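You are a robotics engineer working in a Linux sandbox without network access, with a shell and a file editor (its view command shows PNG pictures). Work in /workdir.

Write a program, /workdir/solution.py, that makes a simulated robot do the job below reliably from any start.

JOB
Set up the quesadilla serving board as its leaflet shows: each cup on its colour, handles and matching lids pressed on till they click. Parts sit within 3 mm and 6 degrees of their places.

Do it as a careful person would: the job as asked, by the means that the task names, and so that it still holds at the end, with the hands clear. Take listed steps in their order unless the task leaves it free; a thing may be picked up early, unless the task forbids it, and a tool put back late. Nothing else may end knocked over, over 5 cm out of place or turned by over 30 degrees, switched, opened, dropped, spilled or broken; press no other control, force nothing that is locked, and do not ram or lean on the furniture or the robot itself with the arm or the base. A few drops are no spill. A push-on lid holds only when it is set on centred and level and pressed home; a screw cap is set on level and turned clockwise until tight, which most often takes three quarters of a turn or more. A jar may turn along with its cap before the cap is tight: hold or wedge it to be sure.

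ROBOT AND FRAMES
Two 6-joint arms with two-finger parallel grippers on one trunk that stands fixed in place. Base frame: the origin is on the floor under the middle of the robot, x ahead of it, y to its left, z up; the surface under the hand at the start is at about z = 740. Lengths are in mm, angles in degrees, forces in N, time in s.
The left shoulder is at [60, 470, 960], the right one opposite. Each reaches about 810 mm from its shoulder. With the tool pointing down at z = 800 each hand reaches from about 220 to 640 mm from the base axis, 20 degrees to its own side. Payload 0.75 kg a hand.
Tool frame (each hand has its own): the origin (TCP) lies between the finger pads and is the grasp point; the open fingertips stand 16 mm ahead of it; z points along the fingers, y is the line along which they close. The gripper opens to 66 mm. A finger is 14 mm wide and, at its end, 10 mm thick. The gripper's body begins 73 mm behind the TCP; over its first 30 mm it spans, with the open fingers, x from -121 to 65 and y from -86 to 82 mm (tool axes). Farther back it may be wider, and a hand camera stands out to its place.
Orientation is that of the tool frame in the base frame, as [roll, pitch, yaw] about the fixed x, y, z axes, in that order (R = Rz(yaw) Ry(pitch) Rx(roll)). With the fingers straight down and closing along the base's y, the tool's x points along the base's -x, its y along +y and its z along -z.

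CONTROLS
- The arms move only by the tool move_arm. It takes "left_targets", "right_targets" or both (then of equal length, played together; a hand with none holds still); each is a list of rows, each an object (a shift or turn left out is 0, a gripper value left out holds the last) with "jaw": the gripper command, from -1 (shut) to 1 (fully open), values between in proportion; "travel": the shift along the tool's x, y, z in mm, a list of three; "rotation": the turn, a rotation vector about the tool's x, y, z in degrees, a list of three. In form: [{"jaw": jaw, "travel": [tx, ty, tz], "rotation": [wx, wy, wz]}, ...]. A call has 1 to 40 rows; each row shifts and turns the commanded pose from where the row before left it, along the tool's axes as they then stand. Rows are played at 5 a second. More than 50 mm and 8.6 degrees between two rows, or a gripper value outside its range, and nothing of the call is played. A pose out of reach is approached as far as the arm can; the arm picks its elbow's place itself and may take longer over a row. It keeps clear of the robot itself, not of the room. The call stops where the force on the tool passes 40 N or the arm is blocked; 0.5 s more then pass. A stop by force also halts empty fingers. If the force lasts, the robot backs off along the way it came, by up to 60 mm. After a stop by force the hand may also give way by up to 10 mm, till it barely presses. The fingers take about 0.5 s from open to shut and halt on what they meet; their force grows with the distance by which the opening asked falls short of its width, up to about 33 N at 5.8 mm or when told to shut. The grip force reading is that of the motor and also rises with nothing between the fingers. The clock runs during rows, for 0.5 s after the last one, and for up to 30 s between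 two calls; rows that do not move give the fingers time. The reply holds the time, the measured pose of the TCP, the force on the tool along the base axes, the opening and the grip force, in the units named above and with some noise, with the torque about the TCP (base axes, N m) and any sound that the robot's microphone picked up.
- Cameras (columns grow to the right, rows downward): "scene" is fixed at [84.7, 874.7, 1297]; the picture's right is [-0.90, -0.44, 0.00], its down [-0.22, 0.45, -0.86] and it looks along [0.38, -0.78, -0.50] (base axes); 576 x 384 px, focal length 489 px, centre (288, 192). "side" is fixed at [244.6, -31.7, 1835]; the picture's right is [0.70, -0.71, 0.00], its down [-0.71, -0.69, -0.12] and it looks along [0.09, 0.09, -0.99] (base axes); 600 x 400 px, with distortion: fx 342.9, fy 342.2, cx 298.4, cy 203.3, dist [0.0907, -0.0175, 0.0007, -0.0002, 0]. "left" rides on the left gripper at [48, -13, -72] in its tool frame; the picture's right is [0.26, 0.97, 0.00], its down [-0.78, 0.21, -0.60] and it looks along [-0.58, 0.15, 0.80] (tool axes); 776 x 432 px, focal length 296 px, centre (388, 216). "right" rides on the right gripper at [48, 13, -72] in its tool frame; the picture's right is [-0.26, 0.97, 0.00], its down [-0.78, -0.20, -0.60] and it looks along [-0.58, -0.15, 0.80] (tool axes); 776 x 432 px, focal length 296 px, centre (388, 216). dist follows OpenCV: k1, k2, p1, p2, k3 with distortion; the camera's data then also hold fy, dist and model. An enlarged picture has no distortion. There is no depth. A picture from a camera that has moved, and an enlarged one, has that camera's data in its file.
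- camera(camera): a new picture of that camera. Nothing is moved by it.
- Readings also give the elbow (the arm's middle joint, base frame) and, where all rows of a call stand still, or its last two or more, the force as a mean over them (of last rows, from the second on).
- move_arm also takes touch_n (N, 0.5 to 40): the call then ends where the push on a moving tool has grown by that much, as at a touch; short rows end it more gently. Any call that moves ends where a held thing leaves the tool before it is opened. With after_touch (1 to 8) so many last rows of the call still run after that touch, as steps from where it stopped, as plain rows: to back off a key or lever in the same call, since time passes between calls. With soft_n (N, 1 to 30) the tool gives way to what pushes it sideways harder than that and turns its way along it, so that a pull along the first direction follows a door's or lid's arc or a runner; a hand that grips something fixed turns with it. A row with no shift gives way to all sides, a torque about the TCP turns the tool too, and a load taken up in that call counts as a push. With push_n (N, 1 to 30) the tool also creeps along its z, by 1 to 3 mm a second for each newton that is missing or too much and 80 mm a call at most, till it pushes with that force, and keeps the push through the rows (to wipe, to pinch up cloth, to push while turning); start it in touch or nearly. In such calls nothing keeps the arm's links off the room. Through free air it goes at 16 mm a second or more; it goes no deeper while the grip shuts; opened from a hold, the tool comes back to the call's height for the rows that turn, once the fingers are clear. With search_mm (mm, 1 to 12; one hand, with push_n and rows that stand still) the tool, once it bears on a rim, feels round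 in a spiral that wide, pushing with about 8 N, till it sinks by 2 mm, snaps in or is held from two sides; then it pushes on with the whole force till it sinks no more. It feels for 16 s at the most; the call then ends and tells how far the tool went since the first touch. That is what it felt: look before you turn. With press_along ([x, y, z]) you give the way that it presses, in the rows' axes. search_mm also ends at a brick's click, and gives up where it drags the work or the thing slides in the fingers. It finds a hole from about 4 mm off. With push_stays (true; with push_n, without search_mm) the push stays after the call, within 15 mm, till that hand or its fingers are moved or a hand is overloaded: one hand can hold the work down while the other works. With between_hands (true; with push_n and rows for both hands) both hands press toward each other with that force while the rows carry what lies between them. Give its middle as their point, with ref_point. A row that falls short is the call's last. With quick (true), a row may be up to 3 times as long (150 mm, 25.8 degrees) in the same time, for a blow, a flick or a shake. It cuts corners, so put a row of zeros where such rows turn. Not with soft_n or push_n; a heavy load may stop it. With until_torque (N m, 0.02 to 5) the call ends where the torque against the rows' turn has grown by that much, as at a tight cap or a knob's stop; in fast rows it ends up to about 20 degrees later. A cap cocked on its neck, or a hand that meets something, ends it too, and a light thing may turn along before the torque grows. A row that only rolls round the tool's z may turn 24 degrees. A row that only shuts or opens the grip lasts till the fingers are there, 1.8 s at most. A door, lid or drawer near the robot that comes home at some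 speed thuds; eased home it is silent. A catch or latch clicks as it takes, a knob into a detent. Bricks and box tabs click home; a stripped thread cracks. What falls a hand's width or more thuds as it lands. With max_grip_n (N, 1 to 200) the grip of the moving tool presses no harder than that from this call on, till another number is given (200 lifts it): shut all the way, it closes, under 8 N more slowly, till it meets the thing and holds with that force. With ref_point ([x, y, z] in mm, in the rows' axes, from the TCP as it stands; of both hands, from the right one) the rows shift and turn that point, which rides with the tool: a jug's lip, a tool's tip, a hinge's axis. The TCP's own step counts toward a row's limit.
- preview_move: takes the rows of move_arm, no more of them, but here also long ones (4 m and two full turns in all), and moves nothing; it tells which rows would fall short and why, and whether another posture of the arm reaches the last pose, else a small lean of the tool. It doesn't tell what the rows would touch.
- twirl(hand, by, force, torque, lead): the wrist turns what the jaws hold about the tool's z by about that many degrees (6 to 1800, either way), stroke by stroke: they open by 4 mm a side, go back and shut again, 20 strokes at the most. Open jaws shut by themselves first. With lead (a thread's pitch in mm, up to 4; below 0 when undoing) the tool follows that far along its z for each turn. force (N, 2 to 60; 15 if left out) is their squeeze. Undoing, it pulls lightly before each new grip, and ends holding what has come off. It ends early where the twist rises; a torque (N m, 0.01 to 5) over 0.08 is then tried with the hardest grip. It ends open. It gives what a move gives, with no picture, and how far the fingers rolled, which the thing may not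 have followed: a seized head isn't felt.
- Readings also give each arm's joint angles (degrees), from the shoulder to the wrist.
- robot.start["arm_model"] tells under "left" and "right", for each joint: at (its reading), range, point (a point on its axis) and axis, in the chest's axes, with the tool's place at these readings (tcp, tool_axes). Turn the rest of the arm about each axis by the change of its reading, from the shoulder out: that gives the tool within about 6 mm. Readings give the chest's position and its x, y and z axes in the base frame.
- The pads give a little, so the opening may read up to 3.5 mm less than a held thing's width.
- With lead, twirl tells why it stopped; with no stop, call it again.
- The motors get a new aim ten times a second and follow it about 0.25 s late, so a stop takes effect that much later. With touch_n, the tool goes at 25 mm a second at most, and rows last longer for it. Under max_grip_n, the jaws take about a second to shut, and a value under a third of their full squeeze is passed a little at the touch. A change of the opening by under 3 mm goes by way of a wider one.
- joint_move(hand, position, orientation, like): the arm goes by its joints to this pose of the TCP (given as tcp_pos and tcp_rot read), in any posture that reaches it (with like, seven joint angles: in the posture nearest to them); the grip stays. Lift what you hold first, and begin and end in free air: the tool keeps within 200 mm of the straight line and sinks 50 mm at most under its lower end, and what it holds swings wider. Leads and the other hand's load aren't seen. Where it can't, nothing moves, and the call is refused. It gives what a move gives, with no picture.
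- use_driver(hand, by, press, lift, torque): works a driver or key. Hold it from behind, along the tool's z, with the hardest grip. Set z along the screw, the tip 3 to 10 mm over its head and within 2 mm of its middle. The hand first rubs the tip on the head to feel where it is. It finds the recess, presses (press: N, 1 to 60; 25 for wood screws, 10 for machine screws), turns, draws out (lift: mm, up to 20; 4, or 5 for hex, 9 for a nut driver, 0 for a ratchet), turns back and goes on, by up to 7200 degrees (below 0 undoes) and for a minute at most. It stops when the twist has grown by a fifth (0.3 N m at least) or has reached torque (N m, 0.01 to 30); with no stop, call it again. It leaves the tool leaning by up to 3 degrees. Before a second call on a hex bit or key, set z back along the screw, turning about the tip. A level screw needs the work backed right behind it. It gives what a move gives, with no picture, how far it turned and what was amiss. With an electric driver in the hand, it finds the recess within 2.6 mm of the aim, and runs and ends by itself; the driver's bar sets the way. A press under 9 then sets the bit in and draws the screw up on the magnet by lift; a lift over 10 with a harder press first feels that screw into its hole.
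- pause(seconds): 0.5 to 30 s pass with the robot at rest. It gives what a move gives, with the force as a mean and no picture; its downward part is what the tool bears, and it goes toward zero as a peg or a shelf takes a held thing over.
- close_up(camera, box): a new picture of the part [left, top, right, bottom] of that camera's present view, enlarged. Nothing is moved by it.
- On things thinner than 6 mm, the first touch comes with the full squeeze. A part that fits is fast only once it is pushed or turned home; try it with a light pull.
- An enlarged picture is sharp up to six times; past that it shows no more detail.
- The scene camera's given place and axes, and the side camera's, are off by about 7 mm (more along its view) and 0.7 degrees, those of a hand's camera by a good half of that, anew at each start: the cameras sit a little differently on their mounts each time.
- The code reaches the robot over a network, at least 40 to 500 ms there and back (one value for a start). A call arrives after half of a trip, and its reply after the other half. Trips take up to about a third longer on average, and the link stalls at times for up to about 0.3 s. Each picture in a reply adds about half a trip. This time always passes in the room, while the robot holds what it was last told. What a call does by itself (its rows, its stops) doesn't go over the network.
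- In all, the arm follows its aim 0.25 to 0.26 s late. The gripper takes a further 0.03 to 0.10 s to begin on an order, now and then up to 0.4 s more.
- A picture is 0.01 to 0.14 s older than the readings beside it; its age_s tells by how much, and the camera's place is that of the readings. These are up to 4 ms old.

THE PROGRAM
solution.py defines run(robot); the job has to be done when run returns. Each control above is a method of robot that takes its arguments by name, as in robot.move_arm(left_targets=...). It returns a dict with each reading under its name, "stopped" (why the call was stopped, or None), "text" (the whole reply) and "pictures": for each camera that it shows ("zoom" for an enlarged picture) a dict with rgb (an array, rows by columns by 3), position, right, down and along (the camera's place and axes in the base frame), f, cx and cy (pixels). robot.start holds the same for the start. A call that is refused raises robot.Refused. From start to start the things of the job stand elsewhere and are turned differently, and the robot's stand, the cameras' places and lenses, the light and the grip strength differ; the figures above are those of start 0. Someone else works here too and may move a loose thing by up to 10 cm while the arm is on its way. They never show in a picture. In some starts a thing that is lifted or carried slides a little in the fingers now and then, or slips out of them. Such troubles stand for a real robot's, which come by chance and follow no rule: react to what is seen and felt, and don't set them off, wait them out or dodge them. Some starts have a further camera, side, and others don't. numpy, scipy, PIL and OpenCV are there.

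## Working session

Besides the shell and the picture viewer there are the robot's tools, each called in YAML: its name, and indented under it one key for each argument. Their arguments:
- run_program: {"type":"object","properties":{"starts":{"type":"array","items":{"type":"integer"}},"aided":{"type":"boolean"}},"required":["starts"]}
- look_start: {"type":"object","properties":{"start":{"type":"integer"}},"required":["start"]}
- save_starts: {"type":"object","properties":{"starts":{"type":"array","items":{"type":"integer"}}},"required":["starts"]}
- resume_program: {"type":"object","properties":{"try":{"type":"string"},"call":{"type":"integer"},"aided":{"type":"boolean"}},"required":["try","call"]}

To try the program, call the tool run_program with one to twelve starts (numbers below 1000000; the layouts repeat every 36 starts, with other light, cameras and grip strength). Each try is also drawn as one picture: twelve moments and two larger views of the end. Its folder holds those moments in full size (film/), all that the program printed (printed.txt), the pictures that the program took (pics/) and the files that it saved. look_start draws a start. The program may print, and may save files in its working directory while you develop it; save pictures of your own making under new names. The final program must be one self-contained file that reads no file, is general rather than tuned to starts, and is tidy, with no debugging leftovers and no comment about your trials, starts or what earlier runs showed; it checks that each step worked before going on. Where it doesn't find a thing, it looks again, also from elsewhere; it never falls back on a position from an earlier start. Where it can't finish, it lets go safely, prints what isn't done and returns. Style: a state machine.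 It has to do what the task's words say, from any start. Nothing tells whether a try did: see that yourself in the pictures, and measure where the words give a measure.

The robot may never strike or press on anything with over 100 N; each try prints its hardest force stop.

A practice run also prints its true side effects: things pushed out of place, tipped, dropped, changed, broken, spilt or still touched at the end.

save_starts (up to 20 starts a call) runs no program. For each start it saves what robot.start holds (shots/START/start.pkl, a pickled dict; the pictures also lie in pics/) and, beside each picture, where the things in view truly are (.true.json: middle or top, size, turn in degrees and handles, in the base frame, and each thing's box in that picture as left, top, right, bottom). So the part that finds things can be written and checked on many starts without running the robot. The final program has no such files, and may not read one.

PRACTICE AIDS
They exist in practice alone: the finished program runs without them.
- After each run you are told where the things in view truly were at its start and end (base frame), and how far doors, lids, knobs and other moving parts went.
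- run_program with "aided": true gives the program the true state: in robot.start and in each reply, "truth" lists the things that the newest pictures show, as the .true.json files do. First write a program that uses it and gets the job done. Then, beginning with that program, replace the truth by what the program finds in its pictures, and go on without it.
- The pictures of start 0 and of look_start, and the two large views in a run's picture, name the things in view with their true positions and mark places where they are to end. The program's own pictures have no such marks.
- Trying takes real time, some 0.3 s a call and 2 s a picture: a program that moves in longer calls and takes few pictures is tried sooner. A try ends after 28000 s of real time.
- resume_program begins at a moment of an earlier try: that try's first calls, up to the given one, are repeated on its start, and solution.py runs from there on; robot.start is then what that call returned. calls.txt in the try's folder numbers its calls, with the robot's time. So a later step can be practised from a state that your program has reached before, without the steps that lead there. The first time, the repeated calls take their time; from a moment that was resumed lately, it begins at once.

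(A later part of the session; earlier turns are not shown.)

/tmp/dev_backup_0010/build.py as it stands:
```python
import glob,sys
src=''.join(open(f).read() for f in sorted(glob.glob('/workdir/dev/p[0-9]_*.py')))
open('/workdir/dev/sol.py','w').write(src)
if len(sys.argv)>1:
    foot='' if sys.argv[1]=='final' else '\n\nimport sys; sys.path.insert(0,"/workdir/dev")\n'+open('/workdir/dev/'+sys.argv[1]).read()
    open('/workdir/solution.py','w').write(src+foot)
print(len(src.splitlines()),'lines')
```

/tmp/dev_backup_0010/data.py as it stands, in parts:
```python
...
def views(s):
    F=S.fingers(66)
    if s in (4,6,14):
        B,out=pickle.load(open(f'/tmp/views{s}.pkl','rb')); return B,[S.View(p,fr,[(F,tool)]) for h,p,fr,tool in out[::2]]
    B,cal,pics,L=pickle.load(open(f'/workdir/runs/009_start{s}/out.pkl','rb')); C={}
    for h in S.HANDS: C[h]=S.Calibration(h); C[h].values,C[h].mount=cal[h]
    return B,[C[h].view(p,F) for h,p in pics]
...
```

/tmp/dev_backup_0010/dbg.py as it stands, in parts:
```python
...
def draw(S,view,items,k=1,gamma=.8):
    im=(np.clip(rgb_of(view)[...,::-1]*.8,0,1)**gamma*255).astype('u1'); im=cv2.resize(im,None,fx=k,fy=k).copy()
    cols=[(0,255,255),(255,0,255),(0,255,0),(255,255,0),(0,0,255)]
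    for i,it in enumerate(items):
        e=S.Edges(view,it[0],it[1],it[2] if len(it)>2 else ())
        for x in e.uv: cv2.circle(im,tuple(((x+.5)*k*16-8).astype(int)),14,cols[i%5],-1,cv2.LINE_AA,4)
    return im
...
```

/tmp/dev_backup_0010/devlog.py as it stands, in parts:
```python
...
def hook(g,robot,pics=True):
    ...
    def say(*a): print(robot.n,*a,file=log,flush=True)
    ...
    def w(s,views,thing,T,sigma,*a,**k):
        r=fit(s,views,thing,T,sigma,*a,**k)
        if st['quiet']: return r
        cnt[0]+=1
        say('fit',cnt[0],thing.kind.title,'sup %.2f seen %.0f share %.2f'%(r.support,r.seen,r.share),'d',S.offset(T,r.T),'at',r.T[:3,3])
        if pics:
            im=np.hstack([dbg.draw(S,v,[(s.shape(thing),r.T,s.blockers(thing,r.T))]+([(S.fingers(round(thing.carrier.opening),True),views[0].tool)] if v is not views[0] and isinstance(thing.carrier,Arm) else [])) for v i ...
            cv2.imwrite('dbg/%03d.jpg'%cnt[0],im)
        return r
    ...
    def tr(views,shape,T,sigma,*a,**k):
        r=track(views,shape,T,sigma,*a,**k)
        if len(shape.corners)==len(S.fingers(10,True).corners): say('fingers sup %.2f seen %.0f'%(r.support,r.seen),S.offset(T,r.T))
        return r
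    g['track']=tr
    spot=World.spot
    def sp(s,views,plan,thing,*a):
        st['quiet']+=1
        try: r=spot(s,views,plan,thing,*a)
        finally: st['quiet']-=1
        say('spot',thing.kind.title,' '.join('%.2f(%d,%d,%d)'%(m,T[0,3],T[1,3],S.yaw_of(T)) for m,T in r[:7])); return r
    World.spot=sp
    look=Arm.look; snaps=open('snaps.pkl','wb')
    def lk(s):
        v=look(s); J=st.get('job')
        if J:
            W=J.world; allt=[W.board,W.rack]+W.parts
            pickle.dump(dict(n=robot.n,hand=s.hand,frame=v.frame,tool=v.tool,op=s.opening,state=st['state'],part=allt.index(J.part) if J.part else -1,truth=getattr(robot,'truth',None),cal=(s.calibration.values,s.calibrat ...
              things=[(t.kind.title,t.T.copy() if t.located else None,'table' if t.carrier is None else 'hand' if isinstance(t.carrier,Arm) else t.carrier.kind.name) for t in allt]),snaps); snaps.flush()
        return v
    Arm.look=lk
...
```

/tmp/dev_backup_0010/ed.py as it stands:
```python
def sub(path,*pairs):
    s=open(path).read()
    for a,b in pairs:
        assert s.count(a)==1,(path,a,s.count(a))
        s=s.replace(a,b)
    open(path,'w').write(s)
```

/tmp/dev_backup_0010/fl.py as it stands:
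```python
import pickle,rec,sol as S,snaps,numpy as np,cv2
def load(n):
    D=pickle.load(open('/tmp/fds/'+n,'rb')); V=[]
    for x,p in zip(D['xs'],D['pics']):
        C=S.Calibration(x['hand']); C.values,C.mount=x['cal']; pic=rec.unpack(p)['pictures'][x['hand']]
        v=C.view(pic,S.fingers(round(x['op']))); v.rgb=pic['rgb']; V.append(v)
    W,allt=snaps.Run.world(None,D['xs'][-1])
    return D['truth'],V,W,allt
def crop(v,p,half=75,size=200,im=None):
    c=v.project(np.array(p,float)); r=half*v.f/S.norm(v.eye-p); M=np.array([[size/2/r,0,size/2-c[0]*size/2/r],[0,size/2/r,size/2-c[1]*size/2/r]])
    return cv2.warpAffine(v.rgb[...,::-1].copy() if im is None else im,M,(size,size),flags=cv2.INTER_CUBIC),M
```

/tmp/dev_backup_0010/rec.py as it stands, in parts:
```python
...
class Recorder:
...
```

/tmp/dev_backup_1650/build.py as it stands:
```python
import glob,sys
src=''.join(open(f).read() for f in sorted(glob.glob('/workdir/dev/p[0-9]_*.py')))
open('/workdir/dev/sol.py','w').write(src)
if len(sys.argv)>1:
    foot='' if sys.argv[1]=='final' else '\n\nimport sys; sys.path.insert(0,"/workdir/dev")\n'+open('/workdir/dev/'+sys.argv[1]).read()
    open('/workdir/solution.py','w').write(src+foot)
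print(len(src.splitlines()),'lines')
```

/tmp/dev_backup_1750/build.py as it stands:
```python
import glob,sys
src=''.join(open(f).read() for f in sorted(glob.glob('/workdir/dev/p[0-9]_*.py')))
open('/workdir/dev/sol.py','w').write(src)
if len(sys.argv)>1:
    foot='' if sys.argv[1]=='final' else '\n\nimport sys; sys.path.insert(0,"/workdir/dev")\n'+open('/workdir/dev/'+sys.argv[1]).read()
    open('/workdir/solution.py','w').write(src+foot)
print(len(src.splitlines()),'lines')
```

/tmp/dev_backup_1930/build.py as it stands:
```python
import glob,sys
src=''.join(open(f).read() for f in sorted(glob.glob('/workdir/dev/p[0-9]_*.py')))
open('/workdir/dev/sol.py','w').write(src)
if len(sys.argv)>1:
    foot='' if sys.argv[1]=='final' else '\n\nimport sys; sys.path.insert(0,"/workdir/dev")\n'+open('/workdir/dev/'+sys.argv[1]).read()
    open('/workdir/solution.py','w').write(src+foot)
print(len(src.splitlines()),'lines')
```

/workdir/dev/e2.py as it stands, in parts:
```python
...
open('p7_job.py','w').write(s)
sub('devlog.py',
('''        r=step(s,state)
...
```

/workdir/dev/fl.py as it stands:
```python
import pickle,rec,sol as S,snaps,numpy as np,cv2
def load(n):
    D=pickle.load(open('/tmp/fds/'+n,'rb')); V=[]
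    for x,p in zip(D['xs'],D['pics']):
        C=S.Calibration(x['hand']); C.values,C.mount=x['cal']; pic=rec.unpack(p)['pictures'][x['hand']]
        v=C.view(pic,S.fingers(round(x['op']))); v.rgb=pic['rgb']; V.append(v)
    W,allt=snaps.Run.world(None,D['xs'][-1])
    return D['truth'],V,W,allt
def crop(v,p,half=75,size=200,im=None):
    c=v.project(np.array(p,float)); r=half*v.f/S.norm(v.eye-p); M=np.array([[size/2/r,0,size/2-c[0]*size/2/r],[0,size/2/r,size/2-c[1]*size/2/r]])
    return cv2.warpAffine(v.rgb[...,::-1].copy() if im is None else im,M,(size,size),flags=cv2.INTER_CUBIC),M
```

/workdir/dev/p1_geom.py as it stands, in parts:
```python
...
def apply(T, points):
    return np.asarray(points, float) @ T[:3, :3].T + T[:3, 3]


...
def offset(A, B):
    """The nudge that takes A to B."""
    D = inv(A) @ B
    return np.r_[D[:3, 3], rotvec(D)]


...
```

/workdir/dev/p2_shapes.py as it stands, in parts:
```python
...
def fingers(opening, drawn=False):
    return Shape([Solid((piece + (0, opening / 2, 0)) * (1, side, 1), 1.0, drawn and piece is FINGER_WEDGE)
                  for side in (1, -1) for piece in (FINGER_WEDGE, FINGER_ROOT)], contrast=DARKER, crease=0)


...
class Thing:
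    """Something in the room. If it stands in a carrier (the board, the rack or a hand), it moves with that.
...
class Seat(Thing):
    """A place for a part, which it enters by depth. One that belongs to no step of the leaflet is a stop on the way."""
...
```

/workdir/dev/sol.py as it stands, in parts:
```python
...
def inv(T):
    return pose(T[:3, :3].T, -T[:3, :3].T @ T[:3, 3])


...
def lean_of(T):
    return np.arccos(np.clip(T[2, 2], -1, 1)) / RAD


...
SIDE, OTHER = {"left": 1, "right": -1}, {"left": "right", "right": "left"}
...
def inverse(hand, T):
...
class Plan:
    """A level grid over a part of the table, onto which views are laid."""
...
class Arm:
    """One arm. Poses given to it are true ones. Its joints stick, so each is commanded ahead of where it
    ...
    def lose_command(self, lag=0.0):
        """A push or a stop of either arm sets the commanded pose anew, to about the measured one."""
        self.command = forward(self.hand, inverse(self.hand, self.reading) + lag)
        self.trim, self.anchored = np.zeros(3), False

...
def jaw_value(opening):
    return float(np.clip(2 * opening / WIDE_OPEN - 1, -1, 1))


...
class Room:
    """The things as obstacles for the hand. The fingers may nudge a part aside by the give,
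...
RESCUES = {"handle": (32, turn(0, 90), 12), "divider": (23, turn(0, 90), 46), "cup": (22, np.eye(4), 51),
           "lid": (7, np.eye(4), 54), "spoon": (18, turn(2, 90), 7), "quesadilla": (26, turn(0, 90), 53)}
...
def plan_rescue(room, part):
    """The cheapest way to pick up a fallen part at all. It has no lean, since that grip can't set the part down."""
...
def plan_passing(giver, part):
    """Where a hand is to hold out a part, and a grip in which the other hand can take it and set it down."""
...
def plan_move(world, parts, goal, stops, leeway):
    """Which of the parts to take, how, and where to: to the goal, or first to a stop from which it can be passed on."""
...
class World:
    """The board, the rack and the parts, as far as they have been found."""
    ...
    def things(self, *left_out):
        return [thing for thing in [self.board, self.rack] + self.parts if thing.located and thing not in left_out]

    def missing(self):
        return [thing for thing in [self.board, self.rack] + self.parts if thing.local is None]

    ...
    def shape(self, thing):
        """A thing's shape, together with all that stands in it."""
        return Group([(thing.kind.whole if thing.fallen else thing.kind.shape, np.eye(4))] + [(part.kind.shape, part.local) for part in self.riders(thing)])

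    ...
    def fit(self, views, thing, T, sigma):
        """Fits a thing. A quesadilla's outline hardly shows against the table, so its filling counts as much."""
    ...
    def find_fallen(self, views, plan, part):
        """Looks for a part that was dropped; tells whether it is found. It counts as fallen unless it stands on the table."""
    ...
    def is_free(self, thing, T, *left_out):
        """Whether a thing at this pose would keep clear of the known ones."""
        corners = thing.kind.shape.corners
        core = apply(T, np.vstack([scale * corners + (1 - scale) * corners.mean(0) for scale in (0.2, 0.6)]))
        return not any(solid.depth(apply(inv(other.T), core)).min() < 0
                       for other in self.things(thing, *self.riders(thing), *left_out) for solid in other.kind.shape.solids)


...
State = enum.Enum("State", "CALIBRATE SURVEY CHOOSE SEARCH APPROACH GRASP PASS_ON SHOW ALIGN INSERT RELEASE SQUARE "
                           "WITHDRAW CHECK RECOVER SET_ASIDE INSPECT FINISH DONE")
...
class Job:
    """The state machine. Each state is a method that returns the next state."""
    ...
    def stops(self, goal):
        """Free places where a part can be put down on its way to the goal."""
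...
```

```bash
cd /workdir/dev; cat > t25.py <<'E'
import fl,sys,os,time,numpy as np,cv2,sol as S,snaps,multiprocessing as mp,types,pickle
cv2.setNumThreads(1); np.set_printoptions(suppress=True,precision=0,linewidth=200)
N={'salsa cup':'red cup','sour cream cup':'white cup','guacamole cup':'green cup','toasted quesadilla':'quesadilla'}
def one(n):
    T,V,W,allt=fl.load(n); t=T[0]; p=np.array(t['centre']); k=snaps.KINDS[N[t['name']]]; part=next((x for x in W.missing() if x.kind is k),None)
    if part is None: part=S.Thing(k); W.parts.append(part)
    f='/tmp/fds_pose_%s.pkl'%n
    if not os.path.exists(f):
        q=p+np.random.default_rng(1).uniform(-25,25,3)
        ok=W.find_fallen(V,S.Plan(q[0]-130,q[0]+130,q[1]-130,q[1]+130,3.),part); pickle.dump((ok,part.local,part.fallen),open(f,'wb'))
    ok,part.local,part.fallen=pickle.load(open(f,'rb')); part.carrier=None
    if not ok: print(n,'not found'); return
    J=S.Job.__new__(S.Job); J.world=W; J.seats=[S.Seat(kind,local,W.board,kind.depth,i) for i,step in enumerate(S.LEAFLET_STEPS) for kind,local in step]
    W.clearings=lambda kind:[]
    goal=next(s for s in J.seats if s.kind is k and W.is_free(part,s.T,W.board))
    out='%s %s at %s lean %.0f fallen %s'%(n,k.title,part.T[:3,3],S.lean_of(part.T),part.fallen); t0=time.time()
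    for i,lee in enumerate(S.LEEWAYS):
        P,c,seat=S.plan_move(W,[part],goal,J.stops(goal),lee)
        if P: out+=' | lee %d direct %s cost %.1f lean %d %s'%(i,c.hand,c.cost,c.lean,'' if seat is goal else 'RELAY'); break
        if part.fallen:
            c=S.plan_rescue(S.Room(W.things(part),*lee),part)
            if c.hand:
                G=part.T@c.grip.pose; out+=' | lee %d rescue %s cost %.1f tool z %s close %s %.0fs'%(i,c.hand,c.cost,(100*G[:3,2]),100*G[:3,1],time.time()-t0); t0=time.time()
                giver=types.SimpleNamespace(hand=c.hand,opening=S.RESCUES[k.name][2]); part.local=S.inv(c.held)
                place,g=S.plan_passing(giver,part)
                A=place@c.held; B=place@g.pose
                out+=' | pass cost %.1f giver z %s q %s taker z %s q %s'%(g.cost,100*A[:3,2],S.inverse(c.hand,A),100*B[:3,2],S.inverse(S.OTHER[c.hand],B)); break
    else: out+=' | NO WAY'
    print(out,'%.0fs'%(time.time()-t0),flush=True)
if __name__=='__main__':
    mp.Pool(2).map(one,sys.argv[1:] or sorted(os.listdir('/tmp/fds')),1)
E
python build.py; OMP_NUM_THREADS=1 timeout 570 python t25.py; tail -5 /tmp/mock3.txt
```

```text
2169 lines
44_279 red cup at [ 461. -187.  775.] lean 179 fallen True | lee 0 rescue right cost 0.0 tool z [   1.    0. -100.] close [-40.  91.  -0.] 2s | pass cost -10.7 giver z [ -0. 100.   7.] q [ 40. -39.  86. 124.  68.  53.] taker z [   0. -100.   -7.] q [ -35.  -47.   93. -114.   63.   48.] 2s
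44_336 white cup at [507.  47. 765.] lean 1 fallen True | lee 0 direct left cost 0.9 lean 16  0s
44_371 green cup at [ 378. -199.  775.] lean 180 fallen True | lee 0 rescue right cost 0.0 tool z [   0.    0. -100.] close [-18.  98.   0.] 2s | pass cost -10.7 giver z [ -6. 100.  -2.] q [ 39. -40.  83. 115.  64. -33.] taker z [   6. -100.    2.] q [ -36.  -45.   97. -123.   68.  -62.] 2s
44_601 quesadilla at [419. 116. 770.] lean 17 fallen True | lee 0 direct left cost 4.4 lean 0  0s
44_734 quesadilla at [656. 279. 753.] lean 95 fallen True | lee 0 rescue left cost 10.6 tool z [ 23. -62. -75.] close [90. 43. -8.] 1s | pass cost -14.2 giver z [-29. -87. -39.] q [-35. -39.  61. -73.  67. 122.] taker z [-35.  83. -43.] q [ 31. -41.  61.  68.  75. -10.] 1s
45_271 red cup at [ 432. -186.  775.] lean 177 fallen True | lee 0 rescue right cost 0.1 tool z [   1.   -6. -100.] close [-82.  58.  -4.] 2s | pass cost -10.7 giver z [ -6. 100.  -2.] q [ 39. -40.  83. 115.  64. -78.] taker z [   6. -100.    2.] q [ -36.  -45.   96. -123.   68.  -17.] 1s
45_418 red cup at [ 450. -171.  774.] lean 179 fallen True | lee 0 rescue right cost 0.0 tool z [  -0.    1. -100.] close [-98.  17.   0.] 2s | pass cost -10.7 giver z [  4. 100.  -0.] q [ 40. -42.  88. 123.  62.  71.] taker z [  -4. -100.    0.] q [ -34.  -43.   91. -115.   70.   32.] 2s
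45_645 quesadilla at [610.  19. 748.] lean 85 fallen True | NO WAY 3s
45_717 quesadilla at [418.  85. 815.] lean 5 fallen True | lee 0 direct left cost 1.3 lean 0  0s
46_871 quesadilla at [519. 141. 761.] lean 19 fallen True | lee 0 direct left cost 1.5 lean 0  0s
46_837 quesadilla at [392.  50. 805.] lean 88 fallen True | lee 0 rescue left cost 2.8 tool z [  -2.   -4. -100.] close [39. 92. -4.] 2s | pass cost -11.8 giver z [ -1. -74. -68.] q [-42. -49.  66. -48.  49. -60.] taker z [ -6.  68. -74.] q [ 39. -54.  67.  42.  57.  21.] 1s
48_349 red cup at [ 354. -200.  764.] lean 2 fallen True | lee 0 direct right cost 0.0 lean 0  0s
46_905 quesadilla at [524. 139. 763.] lean 27 fallen True | lee 0 direct left cost 1.5 lean 0  0s
48_381 green cup at [ 359. -236.  803.] lean 2 fallen True | lee 0 direct right cost 0.0 lean 0  0s
48_436 white cup at [ 466. -239.  765.] lean 1 fallen True | lee 0 direct right cost 0.0 lean 0  0s
49_1074 quesadilla at [418.  92. 761.] lean 3 fallen True | lee 0 direct left cost 4.6 lean 0  0s
49_1128 quesadilla at [476. 176. 767.] lean 31 fallen True | lee 0 direct left cost 4.2 lean 16  0s
49_316 red cup at [ 526. -111.  763.] lean 82 fallen True | lee 0 rescue right cost 1.1 tool z [ 39.  -8. -92.] close [  6. 100.  -6.] 2s | pass cost -12.5 giver z [ -1.  78. -63.] q [ 42. -50.  69.  54.  46. -49.] taker z [-34. -77. -54.] q [-34. -41.  59. -61.  72. -12.] 2s
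49_370 green cup at [ 425. -104.  787.] lean 80 fallen True | lee 0 direct left cost 6.9 lean 48 RELAY 2s
50_339 red cup at [ 426. -132.  804.] lean 1 fallen True | lee 0 direct right cost 3.3 lean 32  0s
49_402 white cup at [ 417. -242.  776.] lean 178 fallen True | lee 0 rescue right cost 0.0 tool z [   3.   -0. -100.] close [-35.  94.  -1.] 2s | pass cost -10.7 giver z [ -0. 100.   7.] q [ 40. -39.  86. 124.  68.  53.] taker z [   0. -100.   -7.] q [ -35.  -47.   93. -114.   63.   48.] 1s
50_448 white cup at [430.  -9. 800.] lean 39 fallen True | lee 0 direct left cost 0.3 lean 0  0s
50_586 quesadilla at [468. 224. 754.] lean 16 fallen True | lee 0 direct left cost 0.2 lean 8 RELAY 1s
50_618 quesadilla at [431. 137. 763.] lean 10 fallen True | lee 1 direct left cost 4.5 lean 8 RELAY 3s
50_659 quesadilla at [416.  88. 764.] lean 3 fallen True | lee 0 direct left cost 1.1 lean 8 RELAY 1s
50_700 quesadilla at [372.  56. 768.] lean 47 fallen True | lee 0 direct left cost 8.7 lean 0 RELAY 1s
50_763 quesadilla at [339. -12. 771.] lean 87 fallen True | lee 0 rescue right cost 3.0 tool z [  -5.   -0. -100.] close [-98. -17.   5.] 1s | pass cost -12.2 giver z [-17.  78. -60.] q [ 40. -46.  62.  56.  59.  23.] taker z [ 45. -48. -76.] q [-56. -64.  83.  12.  32.  97.] 2s
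52_293 green cup at [428. -97. 764.] lean 0 fallen True | lee 0 direct right cost 0.3 lean 8  0s
52_325 red cup at [346. -90. 765.] lean 1 fallen True | lee 0 direct right cost 0.0 lean 0  0s
```

```bash
cd /workdir/dev; cat /tmp/mock3.txt | tail; cat > x2.py <<'E'
import rec, devlog, random, os
exec(open('/workdir/dev/mode.py').read())
def run(robot):
    robot=rec.Recorder(robot); say=devlog.hook(globals(),robot); J=Job(robot)
    J.seats=[s for s in J.seats if s.step in STEPS]
    rng=random.Random(os.getcwd()[-12:]); drops=collections.Counter(); st={'state':None}
    step=Job.step
    def stp(s,state):
        st['state']=state; return step(s,state)
    Job.step=stp
    play=Arm.play
    def p(s,rows,**k):
        part=s.load
        if part and not k and len(rows)>8 and part.kind.name in DROPS and drops[part]<DROPS[part.kind.name][0] and st['state'] in (State.SHOW,State.ALIGN) and rng.random()<DROPS[part.kind.name][1]*(0.6 if st['state'] is State.SHOW else 1):
            drops[part]+=1; J.goal.tries-=1; J.setbacks-=1
            i=rng.randrange(1,len(rows)-5)
            rows=[dict(r) for r in rows[:i+4]]; rows[i]['jaw']=jaw_value(s.opening+12); a=s.load.T
            play(s,rows); play(s,[{'jaw':-1},{}]); s.lose_command()
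            say('DROP',part.kind.title,'row',i,'from',a[:3,3],'hand now',s.load.T[:3,3])
            return 'the held thing left the tool'
        return play(s,rows,**k)
    Arm.play=p
    J.run(); print(robot.n,'calls',round(robot.t))
E
cat > mode.py <<'E'
STEPS=(2,); DROPS={'cup':(2,0.9)}
E
cat > e.py <<'E'
from ed import sub
sub('devlog.py',("""        if len(shape.corners)==len(S.fingers(10,True).corners): say(""","""        if isinstance(shape,S.Group) and st['state']=='PASS_ON' and not st.get('infit'):
            cnt[0]+=1; say('both',cnt[0],'sup %.2f seen %.0f'%(r.support,r.seen),S.offset(T,r.T)); cv2.imwrite('dbg/%03d.jpg'%cnt[0],dbg.draw(S,views[0],[(shape,r.T,[])]))
        elif len(shape.corners)==len(S.fingers(10,True).corners): say("""),
("""        r=fit(s,views,thing,T,sigma,*a,**k)
""","""        st['infit']=1; r=fit(s,views,thing,T,sigma,*a,**k); st['infit']=0
"""),
("""    look=Arm.look;""","""    spf=World.spot_fallen
    def sf(s,views,plan,thing):
        st['quiet']+=1
        try: r=spf(s,views,plan,thing)
        finally: st['quiet']-=1
        T=getattr(robot,'truth',None) or []; T=T['things'] if isinstance(T,dict) else T
        say('spot_fallen',thing.kind.title,' '.join('%.2f%s lean %d'%(m,S.apply(T,thing.kind.shape.middle),S.lean_of(T)) for m,T in r[:3]),'TRUE',[(t['name'][:5],t['centre'],t['tilt']) for t in T if thing.kind.name in t['name']]); return r
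    World.spot_fallen=sf
    look=Arm.look;"""))
E
python e.py; python build.py x2.py; grep -n "class Group" -A22 p1_geom.py; cat dbg.py; cat lg.sh
```

```text
2169 lines
270:class Group:
271-    """Shapes that stand fixed to each other, each with its pose in the group's frame. The first counts most."""
272-
273-    def __init__(self, members):
274-        self.members = members
275-        self.corners = np.vstack([apply(T, shape.corners) for shape, T in members])
276-
277-    def outline(self, eye):
278-        found = []
279-        for i, (shape, T) in enumerate(self.members):
280-            marks = shape.outline(apply(inv(T), eye))
281-            marks = np.c_[apply(T, marks[:, :3]), marks[:, 3:6] @ T[:3, :3].T, marks[:, 6:9] @ T[:3, :3].T, marks[:, 9:]]
282-            found.append(np.c_[marks[:, :12], marks[:, 12] * (0.4 if i else 1), np.full(len(marks), i)])
283-        marks = np.vstack(found)
284-        for i, (shape, T) in enumerate(self.members):
285-            back = inv(T)
286-            marks = marks[~shape.hides(apply(back, eye), apply(back, marks[:, :3]), 0.3) | (marks[:, 13] == i)]
287-        return marks[:, :13]
288-
289-
290-# ---------------------------------------------------------------- pictures and model fitting
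291-
292-def camera_frame(picture):
import numpy as np, cv2
def draw(S,view,items,k=1,gamma=.8):
    im=(np.clip(rgb_of(view)[...,::-1]*.8,0,1)**gamma*255).astype('u1'); im=cv2.resize(im,None,fx=k,fy=k).copy()
    cols=[(0,255,255),(255,0,255),(0,255,0),(255,255,0),(0,0,255)]
    for i,it in enumerate(items):
        e=S.Edges(view,it[0],it[1],it[2] if len(it)>2 else ())
        for x in e.uv: cv2.circle(im,tuple(((x+.5)*k*16-8).astype(int)),14,cols[i%5],-1,cv2.LINE_AA,4)
    return im
def grid(ims,cols,path='/tmp/m.png',s=1):
    h=max(i.shape[0] for i in ims); w=max(i.shape[1] for i in ims)
    ims=[cv2.copyMakeBorder(i,0,h-i.shape[0],0,w-i.shape[1],0) for i in ims]
    while len(ims)%cols: ims.append(ims[0]*0)
    m=np.vstack([np.hstack(ims[i:i+cols]) for i in range(0,len(ims),cols)])
    cv2.imwrite(path,m if s==1 else cv2.resize(m,None,fx=s,fy=s,interpolation=cv2.INTER_AREA))
def agree(S,view,shape,T,blockers=(),k=1):
    from fitdim import measure
    im=draw(S,view,[],k); e=S.Edges(view,shape,T,blockers); f,w=measure(e,3,1.0); a=w/np.maximum(e.weight,1e-6)/(1+(f/1.35)**2)**2
    for x,q,ww in zip(e.uv,a,e.weight):
        if ww>.15: cv2.circle(im,tuple(((x+.5)*k*16-8).astype(int)),int(12+14*ww),(0,255,0) if q>.6 else (0,255,255) if q>.25 else (255,0,255),-1,cv2.LINE_AA,4)
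    return im

def rgb_of(view):
    F=view.features; a,b=np.exp(F[...,1]/.7),np.exp(-F[...,2]/.7); L=(F[...,0]/2)**2-.01
    g=(L+.06)/(.3*a+.59+.11*b); return np.dstack([a*g,g,b*g])-.06
#!/bin/bash
# lg.sh RUN [from to]: short log, or the full log between two call numbers
d=$(ls -d /workdir/runs/$1* /tmp/mock/$1 2>/dev/null|head -1)
if [ -z "$2" ]; then grep -e '=====' -e 'play push' -e '!!' -e 'RELEASE' -e heard -e 'out of reach' -e checked -e shown -e 'spot' $d/log.txt | sed -e 's/ | stopped in row . (.* hand)//' -e 's/play push_n=/P/' -e 's/ search_mm=/s/' -e 's/ grip [0-9.]*//' -e 's/the \(left\|right\) went:/went/' -e 's/  */ /g' | cut -c1-170
else awk -v a=$2 -v b=$3 '$1>=a && $1<=b' $d/log.txt | sed 's/  */ /g' | cut -c1-220; fi
```

```bash
sleep 60; cat /tmp/mock3.txt | tail; pgrep -fa mock.py
```

```text
248 INSERT: the divider does not go down into its place
396 GRASP: the fingers missed the red lid
488 GRASP: the hand does not get to the spoon
start 3 {} ['green lid 1.9'] 983 calls 247s
```

run_program:
  starts: [108,109,110,111]
  aided: true

```text
start 108: the program crashed; ended at 201 s after 77 calls; force stops 0; side effects: none; picture: runs/026_start108/film.png
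truly, at the start (base frame, mm): serving board middle [411.0, 115.0, 757.0], turned -90.0 degrees; divider middle [377.0, 463.0, 769.0], turned -87.0 degrees; divider middle [379.0, 434.0, 769.0], turned -87.0 degrees; divider middle [380.0, 404.0, 769.0], turned -87.0 degrees; divider middle [382.0, 374.0, 769.0], turned -87.0 degrees; divider middle [384.0, 344.0, 769.0], turned -87.0 degrees; dip spoon middle [298.0, 449.0, 786.0], turned -87.0 degrees; dip spoon middle [301.0, 399.0, 786.0], turned -87.0 degrees; dip spoon middle [303.0, 349.0, 786.0], turned -87.0 degrees; toasted quesadilla middle [582.0, 441.0, 770.0], turned -100.0 degrees; toasted quesadilla middle [576.0, 408.0, 770.0], turned -100.0 degrees; toasted quesadilla middle [569.0, 374.0, 770.0], turned -100.0 degrees; toasted quesadilla middle [632.0, 104.0, 766.0], turned 169.0 degrees; salsa cup middle [529.0, -165.0, 757.0], turned -138.0 degrees; sour cream cup middle [424.0, -180.0, 757.0], turned 140.0 degrees; guacamole cup middle [301.0, -278.0, 757.0], turned 14.0 degrees
truly, at the end (base frame, mm): serving board middle [411.0, 115.0, 757.0], turned -90.0 degrees; divider middle [377.0, 463.0, 769.0], turned -87.0 degrees; divider middle [379.0, 434.0, 769.0], turned -87.0 degrees; divider middle [380.0, 404.0, 769.0], turned -87.0 degrees; divider middle [382.0, 374.0, 769.0], turned -87.0 degrees; divider middle [384.0, 344.0, 769.0], turned -87.0 degrees; dip spoon middle [298.0, 449.0, 786.0], turned -87.0 degrees; dip spoon middle [301.0, 399.0, 786.0], turned -87.0 degrees; dip spoon middle [303.0, 349.0, 786.0], turned -87.0 degrees; toasted quesadilla middle [582.0, 441.0, 770.0], turned -100.0 degrees; toasted quesadilla middle [576.0, 408.0, 770.0], turned -100.0 degrees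; toasted quesadilla middle [569.0, 374.0, 770.0], turned -100.0 degrees; toasted quesadilla middle [632.0, 104.0, 766.0], turned 169.0 degrees; salsa cup middle [508.0, -145.0, 757.0], turned -135.0 degrees; sour cream cup middle [424.0, -180.0, 757.0], turned 140.0 degrees; guacamole cup middle [301.0, -278.0, 757.0], turned 14.0 degrees
64 ALIGN: the right arm did not get there: the held thing left the tool
Traceback (most recent call last):
  File "solution.py", line 2195, in run
    J.run(); print(robot.n,'calls',round(robot.t))
    ~~~~~^^
  File "solution.py", line 1549, in run
    state = self.step(state)
  File "solution.py", line 2181, in stp
    st['state']=state; return step(s,state)
                              ~~~~^^^^^^^^^
  File "/workdir/dev/devlog.py", line 86, in stp
    r=step(s,state)
  File "solution.py", line 1556, in step
    return getattr(self, state.name.lower())()
           ~~~~~~~~~~~~~~~~~~~~~~~~~~~~~~~~~^^
  File "solution.py", line 1822, in approach
    views = views * (part.kind is QUESADILLA or part.fallen) + [arm.look()]
            ~~~~~~^~~~~~~~~~~~~~~~~~~~~~~~~~~~~~~~~~~~~~~~~~
TypeError: can't multiply sequence by non-int of type 'numpy.bool'

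start 109: the program crashed; ended at 159 s after 77 calls; force stops 0; side effects: none; picture: runs/026_start109/film.png
truly, at the start (base frame, mm): serving board middle [389.0, -75.0, 757.0], turned -86.0 degrees; divider middle [367.0, 263.0, 769.0], turned -83.0 degrees; divider middle [371.0, 233.0, 769.0], turned -83.0 degrees; divider middle [374.0, 204.0, 769.0], turned -83.0 degrees; divider middle [378.0, 174.0, 769.0], turned -83.0 degrees; divider middle [381.0, 144.0, 769.0], turned -83.0 degrees; dip spoon middle [289.0, 244.0, 786.0], turned -83.0 degrees; dip spoon middle [295.0, 194.0, 786.0], turned -83.0 degrees; dip spoon middle [301.0, 144.0, 786.0], turned -83.0 degrees; toasted quesadilla middle [465.0, 224.0, 766.0], turned 0.0 degrees; toasted quesadilla middle [591.0, 87.0, 766.0], turned 87.0 degrees; toasted quesadilla middle [556.0, 182.0, 770.0], turned -93.0 degrees; toasted quesadilla middle [554.0, 148.0, 770.0], turned -93.0 degrees; salsa cup middle [466.0, -403.0, 757.0], turned -32.0 degrees; sour cream cup middle [591.0, -103.0, 757.0], turned 26.0 degrees; guacamole cup middle [453.0, -311.0, 757.0], turned -36.0 degrees
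truly, at the end (base frame, mm): serving board middle [389.0, -75.0, 757.0], turned -86.0 degrees; divider middle [367.0, 263.0, 769.0], turned -83.0 degrees; divider middle [371.0, 233.0, 769.0], turned -83.0 degrees; divider middle [374.0, 204.0, 769.0], turned -83.0 degrees; divider middle [378.0, 174.0, 769.0], turned -83.0 degrees; divider middle [381.0, 144.0, 769.0], turned -83.0 degrees; dip spoon middle [295.0, 194.0, 786.0], turned -83.0 degrees; dip spoon middle [301.0, 144.0, 786.0], turned -83.0 degrees; toasted quesadilla middle [465.0, 224.0, 766.0], turned 0.0 degrees; toasted quesadilla middle [591.0, 87.0, 766.0], turned 87.0 degrees; toasted quesadilla middle [556.0, 182.0, 770.0], turned -93.0 degrees; toasted quesadilla middle [554.0, 148.0, 770.0], turned -93.0 degrees; salsa cup middle [459.0, -381.0, 757.0], turned -29.0 degrees; sour cream cup middle [591.0, -103.0, 757.0], turned 26.0 degrees; guacamole cup middle [453.0, -311.0, 757.0], turned -36.0 degrees; red lid middle [627.0, -430.0, 752.0], turned 21.0 degrees
64 ALIGN: the right arm did not get there: the held thing left the tool
Traceback (most recent call last):
  File "solution.py", line 2195, in run
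    J.run(); print(robot.n,'calls',round(robot.t))
    ~~~~~^^
  File "solution.py", line 1549, in run
    state = self.step(state)
  File "solution.py", line 2181, in stp
    st['state']=state; return step(s,state)
                              ~~~~^^^^^^^^^
  File "/workdir/dev/devlog.py", line 86, in stp
    r=step(s,state)
  File "solution.py", line 1556, in step
    return getattr(self, state.name.lower())()
           ~~~~~~~~~~~~~~~~~~~~~~~~~~~~~~~~~^^
  File "solution.py", line 1822, in approach
    views = views * (part.kind is QUESADILLA or part.fallen) + [arm.look()]
            ~~~~~~^~~~~~~~~~~~~~~~~~~~~~~~~~~~~~~~~~~~~~~~~~
TypeError: can't multiply sequence by non-int of type 'numpy.bool'

start 110: the program crashed; ended at 164 s after 79 calls; force stops 0; side effects: none; picture: runs/026_start110/film.png
truly, at the start (base frame, mm): serving board middle [381.0, -93.0, 757.0], turned -88.0 degrees; divider middle [381.0, 258.0, 769.0], turned -81.0 degrees; divider middle [385.0, 228.0, 769.0], turned -81.0 degrees; divider middle [390.0, 199.0, 769.0], turned -81.0 degrees; divider middle [395.0, 169.0, 769.0], turned -81.0 degrees; divider middle [399.0, 139.0, 769.0], turned -81.0 degrees; dip spoon middle [303.0, 236.0, 786.0], turned -81.0 degrees; dip spoon middle [311.0, 187.0, 786.0], turned -81.0 degrees; dip spoon middle [319.0, 137.0, 786.0], turned -81.0 degrees; toasted quesadilla middle [586.0, 220.0, 770.0], turned -93.0 degrees; toasted quesadilla middle [528.0, -12.0, 766.0], turned 1.0 degrees; toasted quesadilla middle [497.0, 162.0, 766.0], turned 4.0 degrees; toasted quesadilla middle [581.0, 118.0, 770.0], turned -93.0 degrees; salsa cup middle [420.0, -402.0, 757.0], turned 147.0 degrees; sour cream cup middle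 [699.0, -349.0, 757.0], turned 46.0 degrees; guacamole cup middle [501.0, -520.0, 757.0], turned 111.0 degrees
truly, at the end (base frame, mm): serving board middle [381.0, -93.0, 757.0], turned -88.0 degrees; divider middle [381.0, 258.0, 769.0], turned -81.0 degrees; divider middle [385.0, 228.0, 769.0], turned -81.0 degrees; divider middle [390.0, 199.0, 769.0], turned -81.0 degrees; divider middle [395.0, 169.0, 769.0], turned -81.0 degrees; divider middle [399.0, 139.0, 769.0], turned -81.0 degrees; dip spoon middle [303.0, 236.0, 786.0], turned -81.0 degrees; dip spoon middle [311.0, 187.0, 786.0], turned -81.0 degrees; dip spoon middle [319.0, 137.0, 786.0], turned -81.0 degrees; toasted quesadilla middle [586.0, 220.0, 770.0], turned -93.0 degrees; toasted quesadilla middle [528.0, -12.0, 766.0], turned 1.0 degrees; toasted quesadilla middle [497.0, 162.0, 766.0], turned 4.0 degrees; toasted quesadilla middle [581.0, 118.0, 770.0], turned -93.0 degrees; salsa cup middle [346.0, -209.0, 781.0], turned 171.0 degrees; sour cream cup middle [699.0, -349.0, 757.0], turned 46.0 degrees; guacamole cup middle [501.0, -520.0, 757.0], turned 111.0 degrees
64 ALIGN: the right arm did not get there: the held thing left the tool
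Traceback (most recent call last):
  File "solution.py", line 2195, in run
    J.run(); print(robot.n,'calls',round(robot.t))
    ~~~~~^^
  File "solution.py", line 1549, in run
    state = self.step(state)
  File "solution.py", line 2181, in stp
    st['state']=state; return step(s,state)
                              ~~~~^^^^^^^^^
  File "/workdir/dev/devlog.py", line 86, in stp
    r=step(s,state)
  File "solution.py", line 1556, in step
    return getattr(self, state.name.lower())()
           ~~~~~~~~~~~~~~~~~~~~~~~~~~~~~~~~~^^
  File "solution.py", line 1822, in approach
    views = views * (part.kind is QUESADILLA or part.fallen) + [arm.look()]
            ~~~~~~^~~~~~~~~~~~~~~~~~~~~~~~~~~~~~~~~~~~~~~~~~
TypeError: can't multiply sequence by non-int of type 'numpy.bool'

start 111: the program crashed; ended at 155 s after 77 calls; force stops 0; side effects: none; picture: runs/026_start111/film.png
truly, at the start (base frame, mm): serving board middle [395.0, -80.0, 757.0], turned -90.0 degrees; divider middle [392.0, 251.0, 769.0], turned -87.0 degrees; divider middle [394.0, 221.0, 769.0], turned -87.0 degrees; divider middle [396.0, 191.0, 769.0], turned -87.0 degrees; divider middle [397.0, 161.0, 769.0], turned -87.0 degrees; divider middle [399.0, 131.0, 769.0], turned -87.0 degrees; dip spoon middle [313.0, 236.0, 786.0], turned -87.0 degrees; dip spoon middle [316.0, 186.0, 786.0], turned -87.0 degrees; dip spoon middle [319.0, 136.0, 786.0], turned -87.0 degrees; toasted quesadilla middle [570.0, -40.0, 766.0], turned -28.0 degrees; toasted quesadilla middle [663.0, 225.0, 766.0], turned -140.0 degrees; toasted quesadilla middle [515.0, 173.0, 770.0], turned -95.0 degrees; toasted quesadilla middle [587.0, 60.0, 766.0], turned -62.0 degrees; salsa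 cup middle [459.0, -341.0, 757.0], turned 105.0 degrees; sour cream cup middle [595.0, -172.0, 757.0], turned -111.0 degrees; guacamole cup middle [305.0, -281.0, 757.0], turned -7.0 degrees
truly, at the end (base frame, mm): serving board middle [395.0, -80.0, 757.0], turned -90.0 degrees; divider middle [392.0, 251.0, 769.0], turned -87.0 degrees; divider middle [394.0, 221.0, 769.0], turned -87.0 degrees; divider middle [396.0, 191.0, 769.0], turned -87.0 degrees; divider middle [397.0, 161.0, 769.0], turned -87.0 degrees; divider middle [399.0, 131.0, 769.0], turned -87.0 degrees; dip spoon middle [313.0, 236.0, 786.0], turned -87.0 degrees; dip spoon middle [316.0, 186.0, 786.0], turned -87.0 degrees; dip spoon middle [319.0, 136.0, 786.0], turned -87.0 degrees; toasted quesadilla middle [570.0, -40.0, 766.0], turned -28.0 degrees; toasted quesadilla middle [663.0, 225.0, 766.0], turned -140.0 degrees; toasted quesadilla middle [515.0, 173.0, 770.0], turned -95.0 degrees; toasted quesadilla middle [587.0, 60.0, 766.0], turned -62.0 degrees; salsa cup middle [392.0, -232.0, 781.0], turned 121.0 degrees; sour cream cup middle [595.0, -172.0, 757.0], turned -111.0 degrees; guacamole cup middle [305.0, -281.0, 757.0], turned -7.0 degrees
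64 ALIGN: the right arm did not get there: the held thing left the tool
Traceback (most recent call last):
  File "solution.py", line 2195, in run
    J.run(); print(robot.n,'calls',round(robot.t))
    ~~~~~^^
  File "solution.py", line 1549, in run
    state = self.step(state)
  File "solution.py", line 2181, in stp
    st['state']=state; return step(s,state)
                              ~~~~^^^^^^^^^
  File "/workdir/dev/devlog.py", line 86, in stp
    r=step(s,state)
  File "solution.py", line 1556, in step
    return getattr(self, state.name.lower())()
           ~~~~~~~~~~~~~~~~~~~~~~~~~~~~~~~~~^^
  File "solution.py", line 1822, in approach
    views = views * (part.kind is QUESADILLA or part.fallen) + [arm.look()]
            ~~~~~~^~~~~~~~~~~~~~~~~~~~~~~~~~~~~~~~~~~~~~~~~~
TypeError: can't multiply sequence by non-int of type 'numpy.bool'
```

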